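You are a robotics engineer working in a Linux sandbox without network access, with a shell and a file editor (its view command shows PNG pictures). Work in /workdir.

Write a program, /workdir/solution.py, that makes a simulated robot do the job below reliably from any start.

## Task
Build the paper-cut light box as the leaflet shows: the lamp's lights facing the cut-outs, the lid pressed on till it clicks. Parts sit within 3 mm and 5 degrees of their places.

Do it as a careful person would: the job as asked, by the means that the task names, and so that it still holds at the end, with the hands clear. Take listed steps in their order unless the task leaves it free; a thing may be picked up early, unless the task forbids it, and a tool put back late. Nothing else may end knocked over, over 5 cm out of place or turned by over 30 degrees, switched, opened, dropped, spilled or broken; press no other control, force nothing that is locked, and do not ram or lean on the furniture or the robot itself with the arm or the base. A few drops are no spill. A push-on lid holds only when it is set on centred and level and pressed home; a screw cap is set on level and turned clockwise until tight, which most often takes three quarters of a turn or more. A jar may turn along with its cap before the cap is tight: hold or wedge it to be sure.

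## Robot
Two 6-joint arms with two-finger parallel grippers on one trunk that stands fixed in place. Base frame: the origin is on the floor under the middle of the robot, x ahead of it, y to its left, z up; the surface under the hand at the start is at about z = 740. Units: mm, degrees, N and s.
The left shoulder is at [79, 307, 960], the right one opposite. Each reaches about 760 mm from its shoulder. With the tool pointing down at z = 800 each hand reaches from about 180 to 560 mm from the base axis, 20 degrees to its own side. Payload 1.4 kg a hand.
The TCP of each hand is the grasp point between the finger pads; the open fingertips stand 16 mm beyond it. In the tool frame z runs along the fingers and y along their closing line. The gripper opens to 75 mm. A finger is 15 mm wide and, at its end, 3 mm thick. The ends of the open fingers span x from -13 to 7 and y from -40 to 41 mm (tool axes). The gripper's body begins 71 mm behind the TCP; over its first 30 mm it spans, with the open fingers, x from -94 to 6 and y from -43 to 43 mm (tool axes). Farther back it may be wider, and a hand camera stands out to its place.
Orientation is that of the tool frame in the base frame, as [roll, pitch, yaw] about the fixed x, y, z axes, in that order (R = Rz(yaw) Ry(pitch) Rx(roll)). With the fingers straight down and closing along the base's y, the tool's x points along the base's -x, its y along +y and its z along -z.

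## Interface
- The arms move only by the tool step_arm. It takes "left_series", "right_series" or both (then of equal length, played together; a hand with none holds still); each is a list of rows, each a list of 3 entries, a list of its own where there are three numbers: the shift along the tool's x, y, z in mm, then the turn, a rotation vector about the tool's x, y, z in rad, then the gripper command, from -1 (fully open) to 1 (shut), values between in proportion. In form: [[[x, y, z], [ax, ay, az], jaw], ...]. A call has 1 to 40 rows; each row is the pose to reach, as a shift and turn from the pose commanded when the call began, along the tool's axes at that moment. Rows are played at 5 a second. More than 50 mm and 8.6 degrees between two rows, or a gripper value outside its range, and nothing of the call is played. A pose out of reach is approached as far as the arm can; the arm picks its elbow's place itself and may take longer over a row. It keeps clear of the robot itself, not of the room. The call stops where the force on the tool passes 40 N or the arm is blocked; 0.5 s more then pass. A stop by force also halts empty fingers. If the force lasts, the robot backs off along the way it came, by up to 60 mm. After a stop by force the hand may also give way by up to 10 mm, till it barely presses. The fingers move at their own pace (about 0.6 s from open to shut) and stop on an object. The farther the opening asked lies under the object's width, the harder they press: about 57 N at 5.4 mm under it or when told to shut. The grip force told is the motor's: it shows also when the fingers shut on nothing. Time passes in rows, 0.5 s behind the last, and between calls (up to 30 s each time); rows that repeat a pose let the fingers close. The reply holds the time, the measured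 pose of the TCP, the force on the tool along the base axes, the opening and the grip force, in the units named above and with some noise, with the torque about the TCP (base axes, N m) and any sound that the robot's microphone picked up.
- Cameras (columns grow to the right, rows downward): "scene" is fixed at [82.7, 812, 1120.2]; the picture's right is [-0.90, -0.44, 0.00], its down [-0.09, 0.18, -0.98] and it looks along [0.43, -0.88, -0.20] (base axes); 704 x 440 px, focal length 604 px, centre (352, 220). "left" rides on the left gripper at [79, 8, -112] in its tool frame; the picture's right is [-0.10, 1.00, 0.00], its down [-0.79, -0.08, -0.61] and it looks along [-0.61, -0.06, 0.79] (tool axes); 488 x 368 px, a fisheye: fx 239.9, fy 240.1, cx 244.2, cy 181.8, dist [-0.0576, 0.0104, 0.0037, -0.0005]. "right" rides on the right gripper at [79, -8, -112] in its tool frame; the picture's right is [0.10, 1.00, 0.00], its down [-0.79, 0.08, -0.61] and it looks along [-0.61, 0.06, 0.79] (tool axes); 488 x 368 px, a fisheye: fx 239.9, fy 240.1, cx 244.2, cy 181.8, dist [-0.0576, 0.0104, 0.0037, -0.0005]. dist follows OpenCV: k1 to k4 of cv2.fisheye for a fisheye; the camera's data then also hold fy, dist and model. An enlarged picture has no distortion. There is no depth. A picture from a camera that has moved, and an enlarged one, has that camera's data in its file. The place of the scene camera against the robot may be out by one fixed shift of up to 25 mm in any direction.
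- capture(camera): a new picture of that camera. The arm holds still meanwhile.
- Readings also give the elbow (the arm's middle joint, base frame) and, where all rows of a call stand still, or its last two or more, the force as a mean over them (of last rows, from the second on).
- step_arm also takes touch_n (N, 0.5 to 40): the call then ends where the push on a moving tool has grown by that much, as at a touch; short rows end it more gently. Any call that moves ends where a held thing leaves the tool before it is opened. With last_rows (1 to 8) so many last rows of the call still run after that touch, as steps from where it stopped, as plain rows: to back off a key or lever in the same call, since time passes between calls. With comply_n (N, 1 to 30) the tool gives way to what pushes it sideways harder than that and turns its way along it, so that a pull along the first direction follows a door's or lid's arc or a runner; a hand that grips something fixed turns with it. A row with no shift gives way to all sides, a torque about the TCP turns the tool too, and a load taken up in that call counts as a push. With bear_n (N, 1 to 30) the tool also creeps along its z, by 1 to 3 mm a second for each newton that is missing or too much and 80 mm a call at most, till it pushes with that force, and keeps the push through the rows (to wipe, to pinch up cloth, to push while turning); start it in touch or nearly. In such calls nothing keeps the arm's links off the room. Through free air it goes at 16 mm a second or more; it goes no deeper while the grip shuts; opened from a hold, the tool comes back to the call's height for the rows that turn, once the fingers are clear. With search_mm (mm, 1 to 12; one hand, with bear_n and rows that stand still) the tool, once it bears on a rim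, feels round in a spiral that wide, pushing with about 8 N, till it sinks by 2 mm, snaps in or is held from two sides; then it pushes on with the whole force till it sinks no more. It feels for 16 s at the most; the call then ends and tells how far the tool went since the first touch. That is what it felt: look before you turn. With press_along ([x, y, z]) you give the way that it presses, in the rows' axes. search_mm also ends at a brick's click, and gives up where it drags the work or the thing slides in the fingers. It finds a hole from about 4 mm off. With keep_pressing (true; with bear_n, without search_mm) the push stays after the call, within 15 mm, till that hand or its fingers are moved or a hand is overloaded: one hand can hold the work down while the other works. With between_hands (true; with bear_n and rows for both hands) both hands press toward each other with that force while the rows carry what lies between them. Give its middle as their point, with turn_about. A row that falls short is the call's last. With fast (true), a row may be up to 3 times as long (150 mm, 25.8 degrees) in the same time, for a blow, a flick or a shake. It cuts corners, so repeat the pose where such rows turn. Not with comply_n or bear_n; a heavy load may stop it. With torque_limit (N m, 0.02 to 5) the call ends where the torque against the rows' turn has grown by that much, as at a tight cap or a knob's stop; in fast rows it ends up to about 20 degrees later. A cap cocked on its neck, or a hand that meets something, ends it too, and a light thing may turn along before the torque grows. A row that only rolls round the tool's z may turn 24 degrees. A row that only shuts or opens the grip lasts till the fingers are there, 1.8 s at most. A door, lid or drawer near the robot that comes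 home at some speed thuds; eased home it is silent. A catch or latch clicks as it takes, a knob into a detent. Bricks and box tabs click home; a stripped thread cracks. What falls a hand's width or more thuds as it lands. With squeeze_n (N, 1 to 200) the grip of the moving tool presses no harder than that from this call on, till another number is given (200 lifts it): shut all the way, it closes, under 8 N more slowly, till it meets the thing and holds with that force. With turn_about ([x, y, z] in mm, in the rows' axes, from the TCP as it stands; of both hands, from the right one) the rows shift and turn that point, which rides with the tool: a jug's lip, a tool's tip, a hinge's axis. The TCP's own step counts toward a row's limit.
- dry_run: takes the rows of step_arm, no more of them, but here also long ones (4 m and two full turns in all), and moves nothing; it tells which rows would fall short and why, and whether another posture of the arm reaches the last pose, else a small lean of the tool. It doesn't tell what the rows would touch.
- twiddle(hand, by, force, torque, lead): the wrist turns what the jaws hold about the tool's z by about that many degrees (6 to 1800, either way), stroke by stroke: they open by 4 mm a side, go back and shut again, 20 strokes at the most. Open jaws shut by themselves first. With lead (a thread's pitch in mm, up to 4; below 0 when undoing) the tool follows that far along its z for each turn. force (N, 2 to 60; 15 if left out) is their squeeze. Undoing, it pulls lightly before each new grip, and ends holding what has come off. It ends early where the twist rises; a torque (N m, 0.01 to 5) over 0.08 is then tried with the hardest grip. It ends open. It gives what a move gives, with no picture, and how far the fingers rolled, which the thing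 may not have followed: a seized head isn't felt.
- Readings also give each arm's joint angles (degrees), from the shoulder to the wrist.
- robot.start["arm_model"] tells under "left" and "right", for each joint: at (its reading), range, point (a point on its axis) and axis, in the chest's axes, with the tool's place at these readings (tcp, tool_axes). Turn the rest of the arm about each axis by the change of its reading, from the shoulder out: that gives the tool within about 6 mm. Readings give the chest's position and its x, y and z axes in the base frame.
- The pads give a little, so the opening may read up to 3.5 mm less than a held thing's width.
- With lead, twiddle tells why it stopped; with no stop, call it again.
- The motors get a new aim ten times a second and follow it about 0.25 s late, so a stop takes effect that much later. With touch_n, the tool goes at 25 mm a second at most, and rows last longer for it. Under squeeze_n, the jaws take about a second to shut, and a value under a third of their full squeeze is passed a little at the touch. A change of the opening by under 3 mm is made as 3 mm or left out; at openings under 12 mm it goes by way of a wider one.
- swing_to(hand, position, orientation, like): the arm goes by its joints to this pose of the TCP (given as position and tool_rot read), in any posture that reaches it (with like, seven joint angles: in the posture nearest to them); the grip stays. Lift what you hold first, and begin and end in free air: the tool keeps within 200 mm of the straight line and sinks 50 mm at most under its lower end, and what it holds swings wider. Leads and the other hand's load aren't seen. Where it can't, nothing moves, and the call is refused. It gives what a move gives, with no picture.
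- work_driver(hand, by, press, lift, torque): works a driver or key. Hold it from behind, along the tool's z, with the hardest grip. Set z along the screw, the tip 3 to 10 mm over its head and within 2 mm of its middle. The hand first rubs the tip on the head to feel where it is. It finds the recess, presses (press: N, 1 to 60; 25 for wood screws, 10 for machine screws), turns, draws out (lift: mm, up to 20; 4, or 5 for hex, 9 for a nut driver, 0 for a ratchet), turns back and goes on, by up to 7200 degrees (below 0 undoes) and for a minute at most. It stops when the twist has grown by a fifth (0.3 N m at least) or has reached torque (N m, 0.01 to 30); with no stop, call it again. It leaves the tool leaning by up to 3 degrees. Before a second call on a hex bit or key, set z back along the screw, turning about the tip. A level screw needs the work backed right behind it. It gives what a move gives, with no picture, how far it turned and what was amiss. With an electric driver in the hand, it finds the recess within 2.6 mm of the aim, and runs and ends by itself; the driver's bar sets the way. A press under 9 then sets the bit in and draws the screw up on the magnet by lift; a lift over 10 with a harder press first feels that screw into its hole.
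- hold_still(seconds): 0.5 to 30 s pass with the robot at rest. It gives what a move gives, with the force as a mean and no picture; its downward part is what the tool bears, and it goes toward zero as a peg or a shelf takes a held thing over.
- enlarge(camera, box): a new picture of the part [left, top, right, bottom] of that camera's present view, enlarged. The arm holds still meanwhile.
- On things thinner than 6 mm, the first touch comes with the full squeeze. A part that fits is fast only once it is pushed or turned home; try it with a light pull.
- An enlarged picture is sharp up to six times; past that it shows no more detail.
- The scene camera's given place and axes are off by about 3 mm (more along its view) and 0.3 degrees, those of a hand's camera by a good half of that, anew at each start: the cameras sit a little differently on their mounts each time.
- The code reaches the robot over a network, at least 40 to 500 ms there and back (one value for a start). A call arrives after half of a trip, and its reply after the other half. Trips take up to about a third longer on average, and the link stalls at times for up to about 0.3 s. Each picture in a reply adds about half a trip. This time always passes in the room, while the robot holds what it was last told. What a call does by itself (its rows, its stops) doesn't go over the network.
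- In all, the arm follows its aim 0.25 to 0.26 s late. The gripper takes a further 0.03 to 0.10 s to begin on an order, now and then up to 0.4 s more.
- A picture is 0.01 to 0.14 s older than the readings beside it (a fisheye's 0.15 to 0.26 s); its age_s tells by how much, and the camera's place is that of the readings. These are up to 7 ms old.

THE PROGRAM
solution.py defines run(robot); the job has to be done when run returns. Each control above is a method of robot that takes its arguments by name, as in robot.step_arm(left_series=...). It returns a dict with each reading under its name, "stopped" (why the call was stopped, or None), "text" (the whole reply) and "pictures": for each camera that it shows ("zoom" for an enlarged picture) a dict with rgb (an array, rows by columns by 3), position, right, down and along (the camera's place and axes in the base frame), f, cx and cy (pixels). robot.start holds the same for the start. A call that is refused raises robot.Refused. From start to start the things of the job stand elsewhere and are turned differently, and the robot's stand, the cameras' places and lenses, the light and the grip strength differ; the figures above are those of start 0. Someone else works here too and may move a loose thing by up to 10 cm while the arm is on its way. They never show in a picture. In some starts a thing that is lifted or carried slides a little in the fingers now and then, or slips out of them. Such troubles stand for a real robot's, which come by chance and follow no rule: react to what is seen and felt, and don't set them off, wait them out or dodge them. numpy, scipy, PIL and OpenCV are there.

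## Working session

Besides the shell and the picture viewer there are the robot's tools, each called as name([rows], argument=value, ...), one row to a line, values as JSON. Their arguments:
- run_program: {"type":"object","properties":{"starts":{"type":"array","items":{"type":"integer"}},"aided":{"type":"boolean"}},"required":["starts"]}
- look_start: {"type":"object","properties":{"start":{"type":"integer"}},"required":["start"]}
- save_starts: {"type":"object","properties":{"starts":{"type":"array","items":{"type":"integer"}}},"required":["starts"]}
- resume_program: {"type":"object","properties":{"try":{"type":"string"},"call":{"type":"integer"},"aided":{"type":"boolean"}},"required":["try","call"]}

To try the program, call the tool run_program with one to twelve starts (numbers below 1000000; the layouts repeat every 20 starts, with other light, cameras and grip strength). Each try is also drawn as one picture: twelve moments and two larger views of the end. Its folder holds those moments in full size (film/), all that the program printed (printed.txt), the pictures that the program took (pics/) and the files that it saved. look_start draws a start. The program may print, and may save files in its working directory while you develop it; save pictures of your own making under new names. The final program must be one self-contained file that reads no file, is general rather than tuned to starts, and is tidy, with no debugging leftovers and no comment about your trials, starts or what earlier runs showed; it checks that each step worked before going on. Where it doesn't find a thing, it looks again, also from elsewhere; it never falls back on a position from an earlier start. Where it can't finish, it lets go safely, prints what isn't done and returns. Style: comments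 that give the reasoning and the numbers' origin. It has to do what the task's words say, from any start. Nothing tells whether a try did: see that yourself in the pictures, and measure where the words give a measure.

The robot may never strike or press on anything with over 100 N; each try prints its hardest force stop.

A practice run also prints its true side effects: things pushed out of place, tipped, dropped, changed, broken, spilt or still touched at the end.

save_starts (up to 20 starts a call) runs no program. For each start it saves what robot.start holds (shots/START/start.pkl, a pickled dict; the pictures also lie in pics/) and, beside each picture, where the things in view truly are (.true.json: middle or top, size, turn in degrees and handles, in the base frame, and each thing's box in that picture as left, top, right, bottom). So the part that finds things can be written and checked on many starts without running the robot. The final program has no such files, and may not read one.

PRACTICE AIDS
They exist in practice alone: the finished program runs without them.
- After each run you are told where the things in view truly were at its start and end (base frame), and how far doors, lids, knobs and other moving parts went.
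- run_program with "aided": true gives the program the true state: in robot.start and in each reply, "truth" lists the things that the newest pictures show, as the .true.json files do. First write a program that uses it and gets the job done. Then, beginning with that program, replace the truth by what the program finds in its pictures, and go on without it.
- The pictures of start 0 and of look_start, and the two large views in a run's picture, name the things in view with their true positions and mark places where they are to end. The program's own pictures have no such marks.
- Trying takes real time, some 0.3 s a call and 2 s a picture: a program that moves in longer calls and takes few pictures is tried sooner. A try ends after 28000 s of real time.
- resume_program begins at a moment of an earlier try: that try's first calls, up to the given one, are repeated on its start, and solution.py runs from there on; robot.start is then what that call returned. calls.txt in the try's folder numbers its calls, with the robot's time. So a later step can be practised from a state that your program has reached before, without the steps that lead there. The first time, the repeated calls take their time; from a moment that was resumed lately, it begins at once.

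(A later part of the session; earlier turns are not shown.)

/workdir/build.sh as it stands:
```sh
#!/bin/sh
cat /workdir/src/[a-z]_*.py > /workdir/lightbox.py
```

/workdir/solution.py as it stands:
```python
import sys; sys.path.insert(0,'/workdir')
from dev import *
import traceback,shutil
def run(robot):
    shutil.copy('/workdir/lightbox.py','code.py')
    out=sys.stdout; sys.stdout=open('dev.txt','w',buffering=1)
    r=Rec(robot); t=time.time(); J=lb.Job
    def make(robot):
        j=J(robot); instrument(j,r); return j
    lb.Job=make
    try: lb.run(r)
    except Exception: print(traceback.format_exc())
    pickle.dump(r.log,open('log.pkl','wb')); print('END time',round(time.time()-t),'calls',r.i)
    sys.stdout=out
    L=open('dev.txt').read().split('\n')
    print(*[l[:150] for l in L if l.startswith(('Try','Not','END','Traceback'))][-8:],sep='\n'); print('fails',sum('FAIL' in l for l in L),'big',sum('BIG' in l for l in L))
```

run_program(starts=[700,715,703,704,706,714,716,717,707,711,713,718], aided=true)

```text
start 700: the program ran to its end; ended at 1086 s after 409 calls; force stops 0; side effects: none; picture: runs/024_start700/film.png
truly, at the start (base frame, mm): snowman cut-out middle [490.0, -300.0, 798.0], turned -90.0 degrees; fir tree cut-out middle [380.0, 150.0, 798.0], turned -90.0 degrees; village cut-out middle [380.0, -300.0, 798.0], turned -90.0 degrees; mountain cut-out middle [570.0, 150.0, 798.0], turned -90.0 degrees; night sky cut-out middle [475.0, 150.0, 798.0], turned -90.0 degrees; battery lamp panel middle [585.0, -300.0, 797.0], turned -90.0 degrees; light box lid middle [384.0, -117.0, 767.0], turned 53.0 degrees
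truly, at the end (base frame, mm): snowman cut-out middle [484.0, -73.0, 806.0], turned -89.0 degrees; fir tree cut-out middle [497.0, -73.0, 806.0], turned -90.0 degrees; village cut-out middle [510.0, -73.0, 806.0], turned -89.0 degrees; light box lid middle [519.0, -73.0, 877.0], turned 91.0 degrees
END time 2064 calls 409
fails 0 big 5

start 715: the program ran to its end; ended at 1131 s after 444 calls; force stops 0; side effects: none; picture: runs/024_start715/film.png
truly, at the start (base frame, mm): snowman cut-out middle [540.0, -300.0, 798.0], turned -90.0 degrees; fir tree cut-out middle [430.0, 150.0, 798.0], turned -90.0 degrees; village cut-out middle [430.0, -300.0, 798.0], turned -90.0 degrees; mountain cut-out middle [620.0, 150.0, 798.0], turned -90.0 degrees; night sky cut-out middle [525.0, 150.0, 798.0], turned -90.0 degrees; battery lamp panel middle [635.0, -300.0, 797.0], turned -90.0 degrees; light box lid middle [410.0, -50.0, 767.0], turned -103.0 degrees
truly, at the end (base frame, mm): snowman cut-out middle [529.0, -75.0, 806.0], turned -90.0 degrees; fir tree cut-out middle [542.0, -75.0, 806.0], turned -90.0 degrees; village cut-out middle [555.0, -75.0, 806.0], turned -89.0 degrees; mountain cut-out middle [568.0, -74.0, 806.0], turned -90.0 degrees; light box lid middle [564.0, -74.0, 877.0], turned -89.0 degrees
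END time 2228 calls 444
fails 0 big 5

start 703: the program ran to its end; ended at 1125 s after 463 calls; force stops 0; side effects: none; picture: runs/024_start703/film.png
truly, at the start (base frame, mm): snowman cut-out middle [540.0, -150.0, 798.0], turned -90.0 degrees; fir tree cut-out middle [430.0, 300.0, 798.0], turned -90.0 degrees; village cut-out middle [430.0, -150.0, 798.0], turned -90.0 degrees; mountain cut-out middle [620.0, 300.0, 798.0], turned -90.0 degrees; night sky cut-out middle [525.0, 300.0, 798.0], turned -90.0 degrees; battery lamp panel middle [635.0, -150.0, 797.0], turned -90.0 degrees; light box lid middle [450.0, 84.0, 767.0], turned 75.0 degrees
truly, at the end (base frame, mm): snowman cut-out middle [532.0, 74.0, 806.0], turned -90.0 degrees; fir tree cut-out middle [544.0, 74.0, 806.0], turned -90.0 degrees; village cut-out middle [557.0, 74.0, 806.0], turned -90.0 degrees; mountain cut-out middle [570.0, 74.0, 806.0], turned -90.0 degrees; light box lid middle [566.0, 73.0, 877.0], turned 90.0 degrees
END time 2292 calls 463
fails 2 big 2

start 704: the program ran to its end; ended at 1330 s after 448 calls; force stops 0; side effects: none; picture: runs/024_start704/film.png
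truly, at the start (base frame, mm): snowman cut-out middle [490.0, -150.0, 798.0], turned -90.0 degrees; fir tree cut-out middle [380.0, 300.0, 798.0], turned -90.0 degrees; village cut-out middle [380.0, -150.0, 798.0], turned -90.0 degrees; mountain cut-out middle [570.0, 300.0, 798.0], turned -90.0 degrees; night sky cut-out middle [475.0, 300.0, 798.0], turned -90.0 degrees; battery lamp panel middle [585.0, -150.0, 797.0], turned -90.0 degrees; light box lid middle [378.0, 145.0, 767.0], turned -176.0 degrees; light box board middle [470.0, 75.0, 753.0], turned -90.0 degrees; light box frame middle [530.0, 75.0, 806.0], turned -90.0 degrees
truly, at the end (base frame, mm): snowman cut-out middle [484.0, 76.0, 806.0], turned -90.0 degrees; fir tree cut-out middle [498.0, 75.0, 806.0], turned -90.0 degrees; village cut-out middle [511.0, 76.0, 806.0], turned -90.0 degrees; mountain cut-out middle [524.0, 76.0, 806.0], turned -90.0 degrees; light box lid middle [520.0, 76.0, 877.0], turned -90.0 degrees
END time 2325 calls 448
fails 0 big 7

start 706: the program ran to its end; ended at 1110 s after 441 calls; force stops 0; side effects: none; picture: runs/024_start706/film.png
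truly, at the start (base frame, mm): snowman cut-out middle [540.0, -200.0, 798.0], turned -90.0 degrees; fir tree cut-out middle [430.0, 250.0, 798.0], turned -90.0 degrees; village cut-out middle [430.0, -200.0, 798.0], turned -90.0 degrees; mountain cut-out middle [620.0, 250.0, 798.0], turned -90.0 degrees; night sky cut-out middle [525.0, 250.0, 798.0], turned -90.0 degrees; battery lamp panel middle [635.0, -200.0, 797.0], turned -90.0 degrees; light box lid middle [440.0, 25.0, 767.0], turned -90.0 degrees
truly, at the end (base frame, mm): snowman cut-out middle [528.0, 25.0, 806.0], turned -91.0 degrees; fir tree cut-out middle [541.0, 25.0, 806.0], turned -91.0 degrees; village cut-out middle [555.0, 26.0, 806.0], turned -90.0 degrees; mountain cut-out middle [567.0, 26.0, 806.0], turned -91.0 degrees; light box lid middle [563.0, 25.0, 877.0], turned -91.0 degrees
END time 2195 calls 441
fails 1 big 3

start 714: the program ran to its end; ended at 1109 s after 436 calls; force stops 0; side effects: none; picture: runs/024_start714/film.png
truly, at the start (base frame, mm): snowman cut-out middle [440.0, -100.0, 798.0], turned -90.0 degrees; fir tree cut-out middle [330.0, 350.0, 798.0], turned -90.0 degrees; village cut-out middle [330.0, -100.0, 798.0], turned -90.0 degrees; mountain cut-out middle [520.0, 350.0, 798.0], turned -90.0 degrees; night sky cut-out middle [425.0, 350.0, 798.0], turned -90.0 degrees; battery lamp panel middle [535.0, -100.0, 797.0], turned -90.0 degrees; light box lid middle [299.0, 163.0, 767.0], turned -83.0 degrees
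truly, at the end (base frame, mm): snowman cut-out middle [437.0, 124.0, 806.0], turned -90.0 degrees; fir tree cut-out middle [450.0, 123.0, 806.0], turned -90.0 degrees; village cut-out middle [463.0, 124.0, 806.0], turned -91.0 degrees; mountain cut-out middle [476.0, 123.0, 806.0], turned -90.0 degrees; light box lid middle [472.0, 123.0, 877.0], turned -91.0 degrees
END time 2102 calls 436
fails 0 big 4

start 716: the program ran to its end; ended at 1140 s after 416 calls; force stops 0; side effects: none; picture: runs/024_start716/film.png
truly, at the start (base frame, mm): snowman cut-out middle [490.0, -200.0, 798.0], turned -90.0 degrees; fir tree cut-out middle [380.0, 250.0, 798.0], turned -90.0 degrees; village cut-out middle [380.0, -200.0, 798.0], turned -90.0 degrees; mountain cut-out middle [570.0, 250.0, 798.0], turned -90.0 degrees; night sky cut-out middle [475.0, 250.0, 798.0], turned -90.0 degrees; battery lamp panel middle [585.0, -200.0, 797.0], turned -90.0 degrees; light box lid middle [374.0, 33.0, 767.0], turned -80.0 degrees; light box board middle [470.0, 25.0, 753.0], turned -90.0 degrees; light box frame middle [530.0, 25.0, 806.0], turned -90.0 degrees
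truly, at the end (base frame, mm): snowman cut-out middle [484.0, 25.0, 806.0], turned -90.0 degrees; fir tree cut-out middle [497.0, 26.0, 806.0], turned -90.0 degrees; village cut-out middle [510.0, 26.0, 806.0], turned -90.0 degrees; mountain cut-out middle [523.0, 25.0, 806.0], turned -90.0 degrees; light box lid middle [519.0, 25.0, 877.0], turned -90.0 degrees
END time 2100 calls 416
fails 0 big 3

start 717: the program ran to its end; ended at 1284 s after 456 calls; force stops 0; side effects: none; picture: runs/024_start717/film.png
truly, at the start (base frame, mm): snowman cut-out middle [540.0, -150.0, 798.0], turned -90.0 degrees; fir tree cut-out middle [430.0, 300.0, 798.0], turned -90.0 degrees; village cut-out middle [430.0, -150.0, 798.0], turned -90.0 degrees; mountain cut-out middle [620.0, 300.0, 798.0], turned -90.0 degrees; night sky cut-out middle [525.0, 300.0, 798.0], turned -90.0 degrees; battery lamp panel middle [635.0, -150.0, 797.0], turned -90.0 degrees; light box lid middle [440.0, 75.0, 767.0], turned -90.0 degrees
truly, at the end (base frame, mm): snowman cut-out middle [532.0, 72.0, 806.0], turned -92.0 degrees; fir tree cut-out middle [545.0, 72.0, 806.0], turned -92.0 degrees; village cut-out middle [558.0, 72.0, 806.0], turned -91.0 degrees; mountain cut-out middle [570.0, 72.0, 806.0], turned -92.0 degrees; light box lid middle [567.0, 71.0, 877.0], turned -92.0 degrees
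END time 2343 calls 456
fails 0 big 0

start 707: the program ran to its end; ended at 1037 s after 370 calls; force stops 0; side effects: none; picture: runs/024_start707/film.png
truly, at the start (base frame, mm): snowman cut-out middle [390.0, -150.0, 798.0], turned -90.0 degrees; fir tree cut-out middle [280.0, 300.0, 798.0], turned -90.0 degrees; village cut-out middle [280.0, -150.0, 798.0], turned -90.0 degrees; mountain cut-out middle [470.0, 300.0, 798.0], turned -90.0 degrees; night sky cut-out middle [375.0, 300.0, 798.0], turned -90.0 degrees; battery lamp panel middle [485.0, -150.0, 797.0], turned -90.0 degrees; light box lid middle [269.0, 87.0, 767.0], turned 58.0 degrees; light box frame middle [430.0, 75.0, 806.0], turned -90.0 degrees; light box board middle [370.0, 75.0, 753.0], turned -90.0 degrees; light box leaflet middle [681.0, 80.0, 873.0], turned -101.0 degrees
truly, at the end (base frame, mm): snowman cut-out middle [395.0, 76.0, 806.0], turned -90.0 degrees; fir tree cut-out middle [408.0, 75.0, 806.0], turned -90.0 degrees; village cut-out middle [421.0, 75.0, 806.0], turned -90.0 degrees; mountain cut-out middle [434.0, 75.0, 806.0], turned -90.0 degrees; light box lid middle [430.0, 75.0, 877.0], turned 90.0 degrees
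END time 1925 calls 370
fails 1 big 3

start 711: the program ran to its end; ended at 1064 s after 377 calls; force stops 0; side effects: none; picture: runs/024_start711/film.png
truly, at the start (base frame, mm): snowman cut-out middle [390.0, -200.0, 798.0], turned -90.0 degrees; fir tree cut-out middle [280.0, 250.0, 798.0], turned -90.0 degrees; village cut-out middle [280.0, -200.0, 798.0], turned -90.0 degrees; mountain cut-out middle [470.0, 250.0, 798.0], turned -90.0 degrees; night sky cut-out middle [375.0, 250.0, 798.0], turned -90.0 degrees; battery lamp panel middle [485.0, -200.0, 797.0], turned -90.0 degrees; light box lid middle [290.0, 25.0, 767.0], turned -90.0 degrees; light box frame middle [430.0, 25.0, 806.0], turned -90.0 degrees; light box board middle [370.0, 25.0, 753.0], turned -90.0 degrees; light box leaflet middle [681.0, -46.0, 873.0], turned -83.0 degrees
truly, at the end (base frame, mm): snowman cut-out middle [395.0, 26.0, 806.0], turned -90.0 degrees; fir tree cut-out middle [408.0, 26.0, 806.0], turned -90.0 degrees; village cut-out middle [421.0, 25.0, 806.0], turned -90.0 degrees; mountain cut-out middle [434.0, 26.0, 806.0], turned -90.0 degrees; light box lid middle [430.0, 25.0, 877.0], turned -90.0 degrees
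END time 1938 calls 377
fails 2 big 6

start 713: the program ran to its end; ended at 934 s after 358 calls; force stops 0; side effects: none; picture: runs/024_start713/film.png
truly, at the start (base frame, mm): snowman cut-out middle [390.0, -200.0, 798.0], turned -90.0 degrees; fir tree cut-out middle [280.0, 250.0, 798.0], turned -90.0 degrees; village cut-out middle [280.0, -200.0, 798.0], turned -90.0 degrees; mountain cut-out middle [470.0, 250.0, 798.0], turned -90.0 degrees; night sky cut-out middle [375.0, 250.0, 798.0], turned -90.0 degrees; battery lamp panel middle [485.0, -200.0, 797.0], turned -90.0 degrees; light box lid middle [290.0, 25.0, 767.0], turned -90.0 degrees; light box frame middle [430.0, 25.0, 806.0], turned -90.0 degrees; light box board middle [370.0, 25.0, 753.0], turned -90.0 degrees; light box leaflet middle [659.0, 60.0, 873.0], turned -85.0 degrees
truly, at the end (base frame, mm): snowman cut-out middle [395.0, 26.0, 806.0], turned -89.0 degrees; fir tree cut-out middle [408.0, 26.0, 806.0], turned -89.0 degrees; village cut-out middle [420.0, 26.0, 806.0], turned -89.0 degrees; mountain cut-out middle [434.0, 25.0, 806.0], turned -89.0 degrees; light box lid middle [430.0, 26.0, 877.0], turned -89.0 degrees
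END time 1853 calls 358
fails 0 big 2

start 718: the program ran to its end; ended at 872 s after 349 calls; force stops 0; side effects: none; picture: runs/024_start718/film.png
truly, at the start (base frame, mm): snowman cut-out middle [390.0, -200.0, 798.0], turned -90.0 degrees; fir tree cut-out middle [280.0, 250.0, 798.0], turned -90.0 degrees; village cut-out middle [280.0, -200.0, 798.0], turned -90.0 degrees; mountain cut-out middle [470.0, 250.0, 798.0], turned -90.0 degrees; night sky cut-out middle [375.0, 250.0, 798.0], turned -90.0 degrees; battery lamp panel middle [485.0, -200.0, 797.0], turned -90.0 degrees; light box lid middle [278.0, 59.0, 767.0], turned -144.0 degrees; light box frame middle [430.0, 25.0, 806.0], turned -90.0 degrees; light box board middle [370.0, 25.0, 753.0], turned -90.0 degrees
truly, at the end (base frame, mm): snowman cut-out middle [395.0, 26.0, 806.0], turned -90.0 degrees; fir tree cut-out middle [408.0, 25.0, 806.0], turned -90.0 degrees; village cut-out middle [421.0, 26.0, 806.0], turned -90.0 degrees; mountain cut-out middle [434.0, 25.0, 806.0], turned -90.0 degrees; light box lid middle [430.0, 25.0, 877.0], turned -90.0 degrees
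END time 1798 calls 349
fails 0 big 6
```

```bash
cd /workdir && ./build.sh && cp lightbox.py solution.py && wc -l solution.py && head -60 solution.py && grep -n "open(\|import \|truth" solution.py
```

```text
1715 solution.py
"""Builds the paper-cut light box: five cut-outs, the lamp panel, then the lid.

The slots catch a cut-out within 2.5 mm, while the arms are read up to some degrees wrong and
stick in their joints. So nothing is placed by the readings alone: the hand cameras fit the
edges of the kit's parts, one hand carries and the other watches, and each move is corrected
by what is seen. Units are mm and degrees. Unless said otherwise, poses are 4x4 matrices in
the board's frame: origin in the middle of the mat, x away from the robot, y left, z up.
"""
import itertools

import cv2
import numpy as np
from numpy.linalg import inv, norm
from scipy.optimize import least_squares
from scipy.sparse.csgraph import dijkstra
from scipy.spatial.transform import Rotation


class Trouble(Exception):
    """A step did not work and could not be mended where it failed."""


class Dropped(Trouble):
    """The fingers have lost what they held."""

    def __init__(self, part):
        super().__init__(f'the {part.name} slipped out of the fingers')
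        self.part = part


# ---------------------------------------------------------------------------------- geometry

def turn(axis, degrees):
    """Rotation matrices about axis 0, 1 or 2."""
    angle = np.radians(degrees)
    i, j = (axis + 1) % 3, (axis + 2) % 3
    R = np.zeros(np.shape(angle) + (3, 3))
    R[..., axis, axis] = 1
    R[..., i, i] = R[..., j, j] = np.cos(angle)
    R[..., j, i], R[..., i, j] = np.sin(angle), -np.sin(angle)
    return R


def pose(place=(0, 0, 0), R=np.eye(3)):
    place = np.asarray(place, float)
    T = np.zeros(np.broadcast_shapes(place.shape[:-1], R.shape[:-2]) + (4, 4))
    T[..., :3, :3], T[..., :3, 3], T[..., 3, 3] = R, place, 1
    return T


def twist(v):
    """The pose for a shift and a rotation vector (six numbers)."""
    v = np.array(v, float)
    return pose(v[..., :3], Rotation.from_rotvec(v[..., 3:], degrees=True).as_matrix())


def gap(A, B):
    """The shift and rotation vector that lead from pose A to pose B, along A's axes."""
    D = inv(A) @ B
    spin = Rotation.from_matrix(D[..., :3, :3]).as_rotvec(degrees=True)
9:import itertools
11:import cv2
12:import numpy as np
13:from numpy.linalg import inv, norm
14:from scipy.optimize import least_squares
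15:from scipy.sparse.csgraph import dijkstra
16:from scipy.spatial.transform import Rotation
```

run_program(starts=[800,803,804,806,807,809,810,812,814,815,817,819], aided=false)

```text
start 800: the program ran to its end; ended at 1199 s after 441 calls; force stops 0; side effects: none; picture: runs/025_start800/film.png
truly, at the start (base frame, mm): snowman cut-out middle [490.0, -300.0, 798.0], turned -90.0 degrees; fir tree cut-out middle [380.0, 150.0, 798.0], turned -90.0 degrees; village cut-out middle [380.0, -300.0, 798.0], turned -90.0 degrees; mountain cut-out middle [570.0, 150.0, 798.0], turned -90.0 degrees; night sky cut-out middle [475.0, 150.0, 798.0], turned -90.0 degrees; battery lamp panel middle [585.0, -300.0, 797.0], turned -90.0 degrees; light box lid middle [384.0, -117.0, 767.0], turned 53.0 degrees; light box board middle [470.0, -75.0, 753.0], turned -90.0 degrees; light box frame middle [530.0, -75.0, 806.0], turned -90.0 degrees
truly, at the end (base frame, mm): snowman cut-out middle [483.0, -75.0, 806.0], turned -89.0 degrees; fir tree cut-out middle [496.0, -74.0, 806.0], turned -89.0 degrees; village cut-out middle [509.0, -74.0, 806.0], turned -89.0 degrees; light box lid middle [518.0, -74.0, 877.0], turned 91.0 degrees
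Trying again, because the lid slipped out of the fingers.

start 803: the program ran to its end; ended at 1165 s after 456 calls; force stops 0; side effects: none; picture: runs/025_start803/film.png
truly, at the start (base frame, mm): snowman cut-out middle [540.0, -150.0, 798.0], turned -90.0 degrees; fir tree cut-out middle [430.0, 300.0, 798.0], turned -90.0 degrees; village cut-out middle [430.0, -150.0, 798.0], turned -90.0 degrees; mountain cut-out middle [620.0, 300.0, 798.0], turned -90.0 degrees; night sky cut-out middle [525.0, 300.0, 798.0], turned -90.0 degrees; battery lamp panel middle [635.0, -150.0, 797.0], turned -90.0 degrees; light box lid middle [450.0, 84.0, 767.0], turned 75.0 degrees; light box board middle [520.0, 75.0, 753.0], turned -90.0 degrees; light box frame middle [580.0, 75.0, 806.0], turned -90.0 degrees
truly, at the end (base frame, mm): snowman cut-out middle [533.0, 71.0, 806.0], turned -90.0 degrees; fir tree cut-out middle [546.0, 72.0, 806.0], turned -90.0 degrees; village cut-out middle [559.0, 71.0, 806.0], turned -90.0 degrees; mountain cut-out middle [572.0, 71.0, 806.0], turned -90.0 degrees; light box lid middle [567.0, 71.0, 877.0], turned 90.0 degrees

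start 804: the program ran to its end; ended at 1140 s after 442 calls; force stops 0; side effects: none; picture: runs/025_start804/film.png
truly, at the start (base frame, mm): snowman cut-out middle [490.0, -150.0, 798.0], turned -90.0 degrees; fir tree cut-out middle [380.0, 300.0, 798.0], turned -90.0 degrees; village cut-out middle [380.0, -150.0, 798.0], turned -90.0 degrees; mountain cut-out middle [570.0, 300.0, 798.0], turned -90.0 degrees; night sky cut-out middle [475.0, 300.0, 798.0], turned -90.0 degrees; battery lamp panel middle [585.0, -150.0, 797.0], turned -90.0 degrees; light box lid middle [378.0, 145.0, 767.0], turned -176.0 degrees
truly, at the end (base frame, mm): snowman cut-out middle [478.0, 74.0, 806.0], turned -90.0 degrees; fir tree cut-out middle [491.0, 75.0, 806.0], turned -90.0 degrees; village cut-out middle [505.0, 75.0, 806.0], turned -90.0 degrees; light box lid middle [514.0, 75.0, 877.0], turned -90.0 degrees

start 806: the program ran to its end; ended at 1179 s after 430 calls; force stops 0; side effects: none; picture: runs/025_start806/film.png
truly, at the start (base frame, mm): snowman cut-out middle [540.0, -200.0, 798.0], turned -90.0 degrees; fir tree cut-out middle [430.0, 250.0, 798.0], turned -90.0 degrees; village cut-out middle [430.0, -200.0, 798.0], turned -90.0 degrees; mountain cut-out middle [620.0, 250.0, 798.0], turned -90.0 degrees; night sky cut-out middle [525.0, 250.0, 798.0], turned -90.0 degrees; battery lamp panel middle [635.0, -200.0, 797.0], turned -90.0 degrees; light box lid middle [440.0, 25.0, 767.0], turned -90.0 degrees; light box board middle [520.0, 25.0, 753.0], turned -90.0 degrees; light box frame middle [580.0, 25.0, 806.0], turned -90.0 degrees
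truly, at the end (base frame, mm): snowman cut-out middle [529.0, 26.0, 806.0], turned -91.0 degrees; fir tree cut-out middle [542.0, 25.0, 806.0], turned -91.0 degrees; village cut-out middle [555.0, 25.0, 806.0], turned -90.0 degrees; mountain cut-out middle [568.0, 24.0, 806.0], turned -91.0 degrees; light box lid middle [564.0, 25.0, 877.0], turned -91.0 degrees

start 807: the program ran to its end; ended at 880 s after 315 calls; force stops 0; side effects: none; picture: runs/025_start807/film.png
truly, at the start (base frame, mm): snowman cut-out middle [390.0, -150.0, 798.0], turned -90.0 degrees; fir tree cut-out middle [280.0, 300.0, 798.0], turned -90.0 degrees; village cut-out middle [280.0, -150.0, 798.0], turned -90.0 degrees; mountain cut-out middle [470.0, 300.0, 798.0], turned -90.0 degrees; night sky cut-out middle [375.0, 300.0, 798.0], turned -90.0 degrees; battery lamp panel middle [485.0, -150.0, 797.0], turned -90.0 degrees; light box lid middle [269.0, 87.0, 767.0], turned 58.0 degrees; light box frame middle [430.0, 75.0, 806.0], turned -90.0 degrees; light box board middle [370.0, 75.0, 753.0], turned -90.0 degrees
truly, at the end (base frame, mm): snowman cut-out middle [395.0, 75.0, 806.0], turned -90.0 degrees; fir tree cut-out middle [408.0, 76.0, 806.0], turned -90.0 degrees; village cut-out middle [421.0, 75.0, 806.0], turned -90.0 degrees; mountain cut-out middle [434.0, 75.0, 806.0], turned -90.0 degrees; light box lid middle [430.0, 75.0, 877.0], turned 90.0 degrees

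start 809: the program ran to its end; ended at 980 s after 363 calls; force stops 0; side effects: none; picture: runs/025_start809/film.png
truly, at the start (base frame, mm): snowman cut-out middle [390.0, -200.0, 798.0], turned -90.0 degrees; fir tree cut-out middle [280.0, 250.0, 798.0], turned -90.0 degrees; village cut-out middle [280.0, -200.0, 798.0], turned -90.0 degrees; mountain cut-out middle [470.0, 250.0, 798.0], turned -90.0 degrees; night sky cut-out middle [375.0, 250.0, 798.0], turned -90.0 degrees; battery lamp panel middle [485.0, -200.0, 797.0], turned -90.0 degrees; light box lid middle [290.0, 25.0, 767.0], turned -90.0 degrees; light box frame middle [430.0, 25.0, 806.0], turned -90.0 degrees; light box board middle [370.0, 25.0, 753.0], turned -90.0 degrees; light box leaflet middle [681.0, -65.0, 873.0], turned -87.0 degrees
truly, at the end (base frame, mm): snowman cut-out middle [395.0, 25.0, 806.0], turned -90.0 degrees; fir tree cut-out middle [407.0, 25.0, 806.0], turned -90.0 degrees; village cut-out middle [421.0, 25.0, 806.0], turned -90.0 degrees; mountain cut-out middle [434.0, 25.0, 806.0], turned -90.0 degrees; light box lid middle [430.0, 25.0, 877.0], turned -90.0 degrees

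start 810: the program ran to its end; ended at 988 s after 352 calls; force stops 0; side effects: none; picture: runs/025_start810/film.png
truly, at the start (base frame, mm): snowman cut-out middle [340.0, -250.0, 798.0], turned -90.0 degrees; fir tree cut-out middle [230.0, 200.0, 798.0], turned -90.0 degrees; village cut-out middle [230.0, -250.0, 798.0], turned -90.0 degrees; mountain cut-out middle [420.0, 200.0, 798.0], turned -90.0 degrees; night sky cut-out middle [325.0, 200.0, 798.0], turned -90.0 degrees; battery lamp panel middle [435.0, -250.0, 797.0], turned -90.0 degrees; light box lid middle [240.0, -25.0, 767.0], turned -90.0 degrees; light box frame middle [380.0, -25.0, 806.0], turned -90.0 degrees; light box board middle [320.0, -25.0, 753.0], turned -90.0 degrees; light box leaflet middle [630.0, -91.0, 873.0], turned -86.0 degrees
truly, at the end (base frame, mm): snowman cut-out middle [344.0, -26.0, 806.0], turned -89.0 degrees; fir tree cut-out middle [357.0, -26.0, 806.0], turned -89.0 degrees; village cut-out middle [371.0, -26.0, 806.0], turned -89.0 degrees; light box lid middle [380.0, -25.0, 877.0], turned -89.0 degrees
Trying again, because the lamp slipped out of the fingers.

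start 812: the program ran to its end; ended at 909 s after 332 calls; force stops 0; side effects: none; picture: runs/025_start812/film.png
truly, at the start (base frame, mm): snowman cut-out middle [390.0, -250.0, 798.0], turned -90.0 degrees; fir tree cut-out middle [280.0, 200.0, 798.0], turned -90.0 degrees; village cut-out middle [280.0, -250.0, 798.0], turned -90.0 degrees; mountain cut-out middle [470.0, 200.0, 798.0], turned -90.0 degrees; night sky cut-out middle [375.0, 200.0, 798.0], turned -90.0 degrees; battery lamp panel middle [485.0, -250.0, 797.0], turned -90.0 degrees; light box lid middle [296.0, 29.0, 767.0], turned -76.0 degrees; light box frame middle [430.0, -25.0, 806.0], turned -90.0 degrees; light box board middle [370.0, -25.0, 753.0], turned -90.0 degrees; light box leaflet middle [637.0, 81.0, 873.0], turned -89.0 degrees
truly, at the end (base frame, mm): snowman cut-out middle [395.0, -26.0, 806.0], turned -90.0 degrees; fir tree cut-out middle [408.0, -26.0, 806.0], turned -90.0 degrees; village cut-out middle [420.0, -25.0, 806.0], turned -90.0 degrees; mountain cut-out middle [434.0, -25.0, 806.0], turned -90.0 degrees; light box lid middle [430.0, -25.0, 877.0], turned -89.0 degrees

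start 814: the program ran to its end; ended at 1165 s after 402 calls; force stops 0; side effects: none; picture: runs/025_start814/film.png
truly, at the start (base frame, mm): snowman cut-out middle [440.0, -100.0, 798.0], turned -90.0 degrees; fir tree cut-out middle [330.0, 350.0, 798.0], turned -90.0 degrees; village cut-out middle [330.0, -100.0, 798.0], turned -90.0 degrees; mountain cut-out middle [520.0, 350.0, 798.0], turned -90.0 degrees; night sky cut-out middle [425.0, 350.0, 798.0], turned -90.0 degrees; battery lamp panel middle [535.0, -100.0, 797.0], turned -90.0 degrees; light box lid middle [299.0, 163.0, 767.0], turned -83.0 degrees
truly, at the end (base frame, mm): snowman cut-out middle [430.0, 125.0, 806.0], turned -90.0 degrees; fir tree cut-out middle [443.0, 124.0, 806.0], turned -90.0 degrees; village cut-out middle [457.0, 124.0, 806.0], turned -90.0 degrees; light box lid middle [466.0, 124.0, 877.0], turned -90.0 degrees

start 815: the program ran to its end; ended at 1169 s after 417 calls; force stops 0; side effects: none; picture: runs/025_start815/film.png
truly, at the start (base frame, mm): snowman cut-out middle [540.0, -300.0, 798.0], turned -90.0 degrees; fir tree cut-out middle [430.0, 150.0, 798.0], turned -90.0 degrees; village cut-out middle [430.0, -300.0, 798.0], turned -90.0 degrees; mountain cut-out middle [620.0, 150.0, 798.0], turned -90.0 degrees; night sky cut-out middle [525.0, 150.0, 798.0], turned -90.0 degrees; battery lamp panel middle [635.0, -300.0, 797.0], turned -90.0 degrees; light box lid middle [410.0, -50.0, 767.0], turned -103.0 degrees; light box board middle [520.0, -75.0, 753.0], turned -90.0 degrees; light box frame middle [580.0, -75.0, 806.0], turned -90.0 degrees
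truly, at the end (base frame, mm): snowman cut-out middle [531.0, -76.0, 806.0], turned -90.0 degrees; fir tree cut-out middle [543.0, -76.0, 806.0], turned -90.0 degrees; village cut-out middle [556.0, -77.0, 806.0], turned -90.0 degrees; mountain cut-out middle [569.0, -76.0, 806.0], turned -90.0 degrees; light box lid middle [565.0, -77.0, 877.0], turned -90.0 degrees

start 817: the program ran to its end; ended at 1193 s after 413 calls; force stops 0; side effects: none; picture: runs/025_start817/film.png
truly, at the start (base frame, mm): snowman cut-out middle [540.0, -150.0, 798.0], turned -90.0 degrees; fir tree cut-out middle [430.0, 300.0, 798.0], turned -90.0 degrees; village cut-out middle [430.0, -150.0, 798.0], turned -90.0 degrees; mountain cut-out middle [620.0, 300.0, 798.0], turned -90.0 degrees; night sky cut-out middle [525.0, 300.0, 798.0], turned -90.0 degrees; battery lamp panel middle [635.0, -150.0, 797.0], turned -90.0 degrees; light box lid middle [440.0, 75.0, 767.0], turned -90.0 degrees
truly, at the end (base frame, mm): snowman cut-out middle [528.0, 77.0, 806.0], turned -90.0 degrees; fir tree cut-out middle [541.0, 77.0, 806.0], turned -90.0 degrees; village cut-out middle [553.0, 77.0, 806.0], turned -90.0 degrees; mountain cut-out middle [566.0, 77.0, 806.0], turned -90.0 degrees; light box lid middle [562.0, 77.0, 877.0], turned -90.0 degrees

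start 819: the program ran to its end; ended at 982 s after 347 calls; force stops 0; side effects: none; picture: runs/025_start819/film.png
truly, at the start (base frame, mm): snowman cut-out middle [390.0, -300.0, 798.0], turned -90.0 degrees; fir tree cut-out middle [280.0, 150.0, 798.0], turned -90.0 degrees; village cut-out middle [280.0, -300.0, 798.0], turned -90.0 degrees; mountain cut-out middle [470.0, 150.0, 798.0], turned -90.0 degrees; night sky cut-out middle [375.0, 150.0, 798.0], turned -90.0 degrees; battery lamp panel middle [485.0, -300.0, 797.0], turned -90.0 degrees; light box lid middle [275.0, -119.0, 767.0], turned -98.0 degrees; light box frame middle [430.0, -75.0, 806.0], turned -90.0 degrees; light box board middle [370.0, -75.0, 753.0], turned -90.0 degrees
truly, at the end (base frame, mm): snowman cut-out middle [395.0, -74.0, 806.0], turned -90.0 degrees; fir tree cut-out middle [408.0, -74.0, 806.0], turned -90.0 degrees; village cut-out middle [421.0, -74.0, 806.0], turned -90.0 degrees; mountain cut-out middle [434.0, -74.0, 806.0], turned -90.0 degrees; light box lid middle [430.0, -75.0, 877.0], turned -90.0 degrees
```

```bash
cd /workdir && for d in runs/025_start*; do echo "== $d"; cat $d/printed.txt; grep -c . $d/calls.txt; grep -i -o "click[a-z]*\|thud[a-z]*" $d/calls.txt | sort | uniq -c; done; ls runs/025_start800 runs/025_start800/film
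```

```text
== runs/025_start800
Trying again, because the lid slipped out of the fingers.
441
== runs/025_start803
456
== runs/025_start804
442
== runs/025_start806
430
== runs/025_start807
315
== runs/025_start809
363
== runs/025_start810
Trying again, because the lamp slipped out of the fingers.
352
== runs/025_start812
332
== runs/025_start814
402
== runs/025_start815
417
== runs/025_start817
413
== runs/025_start819
347
runs/025_start800:
calls.txt
film
film.png
pics
printed.txt
solution.py

runs/025_start800/film:
00_0s.png
01_63s.png
02_105s.png
03_133s.png
04_187s.png
05_277s.png
06_348s.png
07_510s.png
08_645s.png
09_811s.png
10_1121s.png
11_1199s.png
```

View /workdir/runs/025_start800/film.png

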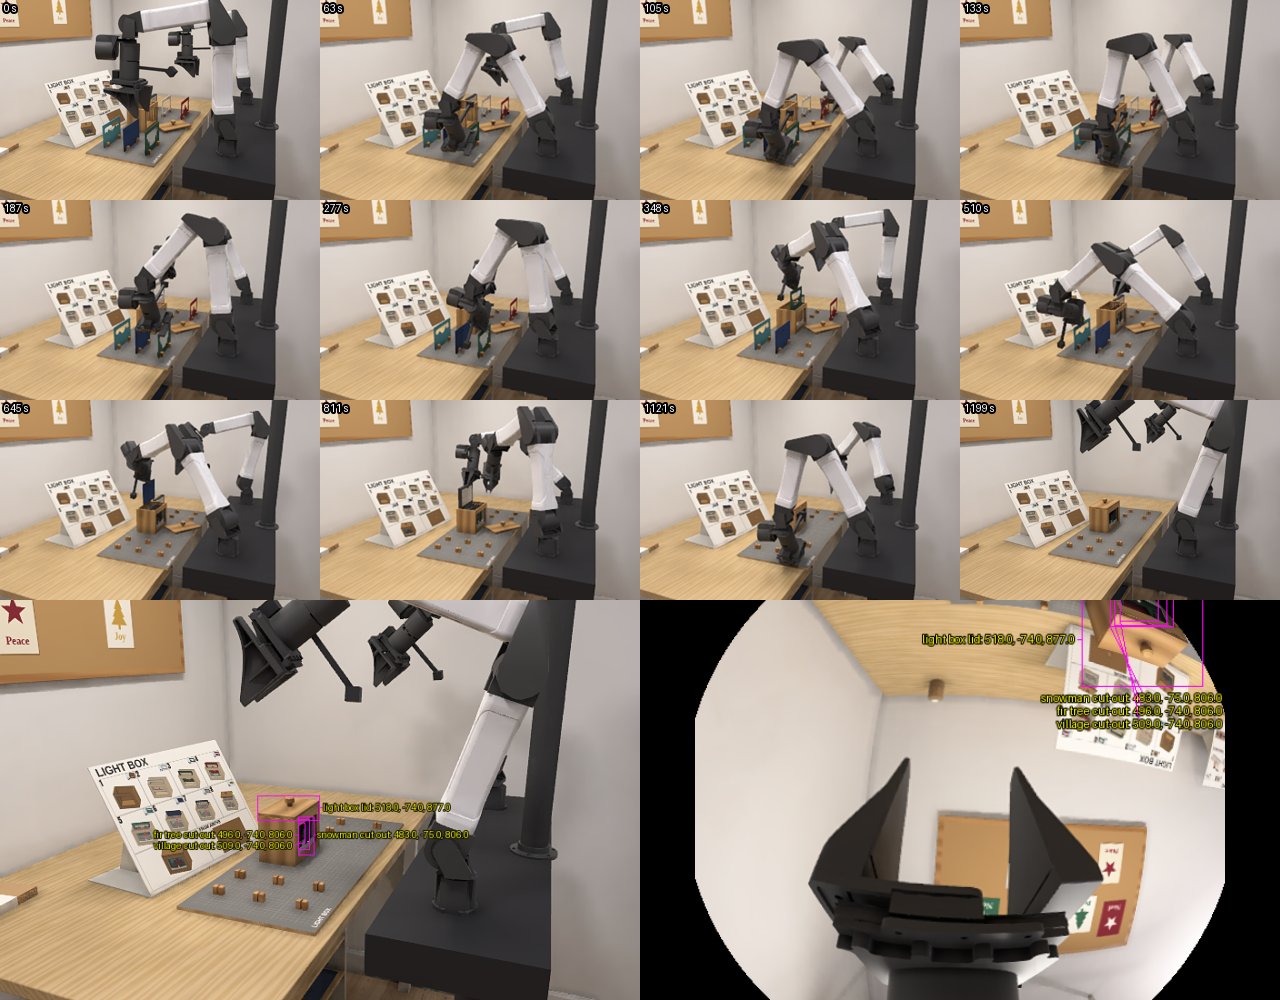

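View /workdir/runs/025_start810/film.png

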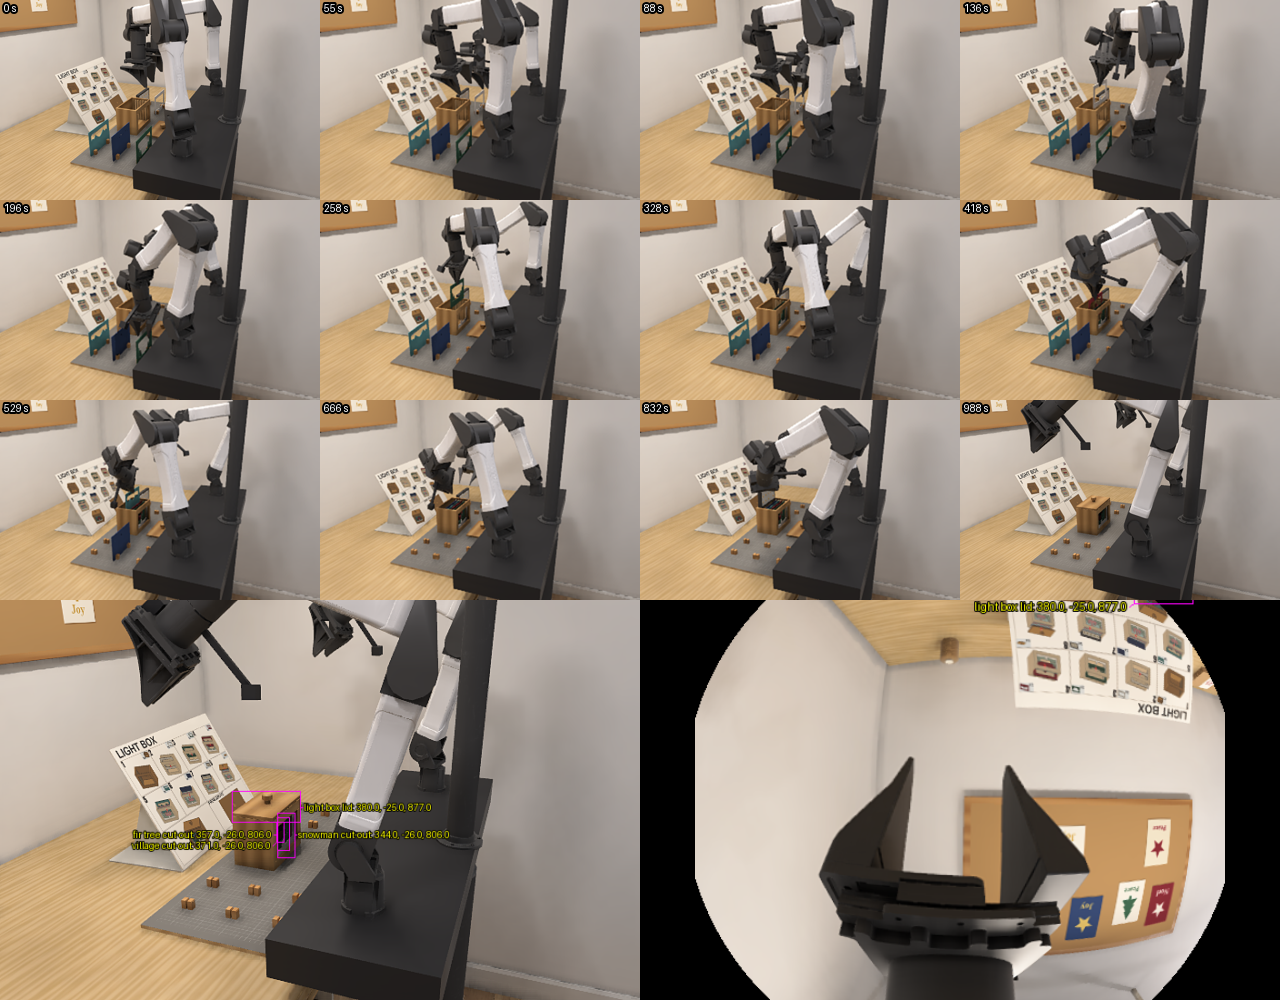

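```bash
cd /workdir && ls runs/025_start807/pics | tail -60 | tr '\n' ' '; echo; tail -75 runs/025_start807/calls.txt | cut -c1-120; grep -n "click" solution.py
```

```text
288_zoom.json 288_zoom.png 292_left.json 292_left.png 293_right.json 293_right.png 295_left.json 295_left.png 296_right.json 296_right.png 300_left.json 300_left.png 301_right.json 301_right.png 302_zoom.json 302_zoom.png 303_zoom.json 303_zoom.png 305_left.json 305_left.png 308_left.json 308_left.png 310_left.json 310_left.png 319_left.json 319_left.png 320_right.json 320_right.png 321_zoom.json 321_zoom.png 322_zoom.json 322_zoom.png 327_left.json 327_left.png 329_right.json 329_right.png 330_zoom.json 330_zoom.png 331_zoom.json 331_zoom.png 333_left.json 333_left.png 334_right.json 334_right.png 335_zoom.json 335_zoom.png 336_zoom.json 336_zoom.png 341_left.json 341_left.png 342_right.json 342_right.png 351_left.json 351_left.png 352_right.json 352_right.png 353_zoom.json 353_zoom.png 354_zoom.json 354_zoom.png 
241 709.6 s capture
242 709.8 s capture
243 710.1 s enlarge
244 710.4 s enlarge
245 718.4 s step_arm
246 719.8 s step_arm
247 720.0 s capture
248 720.2 s capture
249 720.5 s enlarge
250 720.8 s enlarge
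251 729.0 s step_arm
252 731.1 s step_arm
253 733.5 s step_arm
254 733.7 s capture
255 734.0 s capture
256 737.8 s step_arm
257 737.9 s capture
258 738.1 s capture
259 740.3 s step_arm
260 742.4 s step_arm
261 742.5 s capture
262 742.8 s capture
263 743.1 s enlarge
264 743.3 s enlarge
265 754.3 s step_arm
266 754.5 s capture
267 759.4 s step_arm
268 760.9 s step_arm
269 761.0 s capture
270 765.7 s step_arm
271 765.8 s capture
272 771.9 s step_arm
273 774.8 s step_arm
274 783.5 s step_arm
275 787.7 s step_arm
276 797.0 s step_arm
277 798.2 s step_arm
278 807.0 s step_arm
279 807.2 s capture
280 807.4 s capture
281 813.1 s enlarge
282 813.3 s enlarge
283 820.2 s step_arm
284 821.7 s step_arm
285 823.2 s step_arm
286 824.6 s step_arm
287 824.8 s capture
288 825.0 s capture
289 825.4 s enlarge
290 825.6 s enlarge
291 832.1 s step_arm
292 832.2 s capture
293 832.4 s capture
294 832.8 s enlarge
295 833.0 s enlarge
296 840.1 s step_arm
297 842.2 s step_arm
298 844.3 s step_arm
299 846.4 s step_arm
300 846.6 s capture
301 846.8 s capture
302 848.4 s step_arm
303 849.7 s step_arm
304 850.9 s step_arm
305 852.2 s step_arm
306 853.4 s step_arm
307 855.3 s step_arm
308 857.6 s step_arm
309 859.6 s step_arm
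310 859.8 s capture
311 860.0 s capture
312 860.4 s enlarge
313 860.6 s enlarge
314 871.0 s step_arm
315 879.7 s step_arm
1359:        self.clicked = False
1588:        """Presses the lid, whose lip is in the rim, ever harder. Says whether it clicked."""
1598:        self.clicked = self.snaps > snaps
1599:        return self.clicked
1610:        if not self.measure(part, closely=True) or (part is self.lid and not self.clicked):
1649:        if not self.clicked:           # a lid that has clicked would lift the whole box
```

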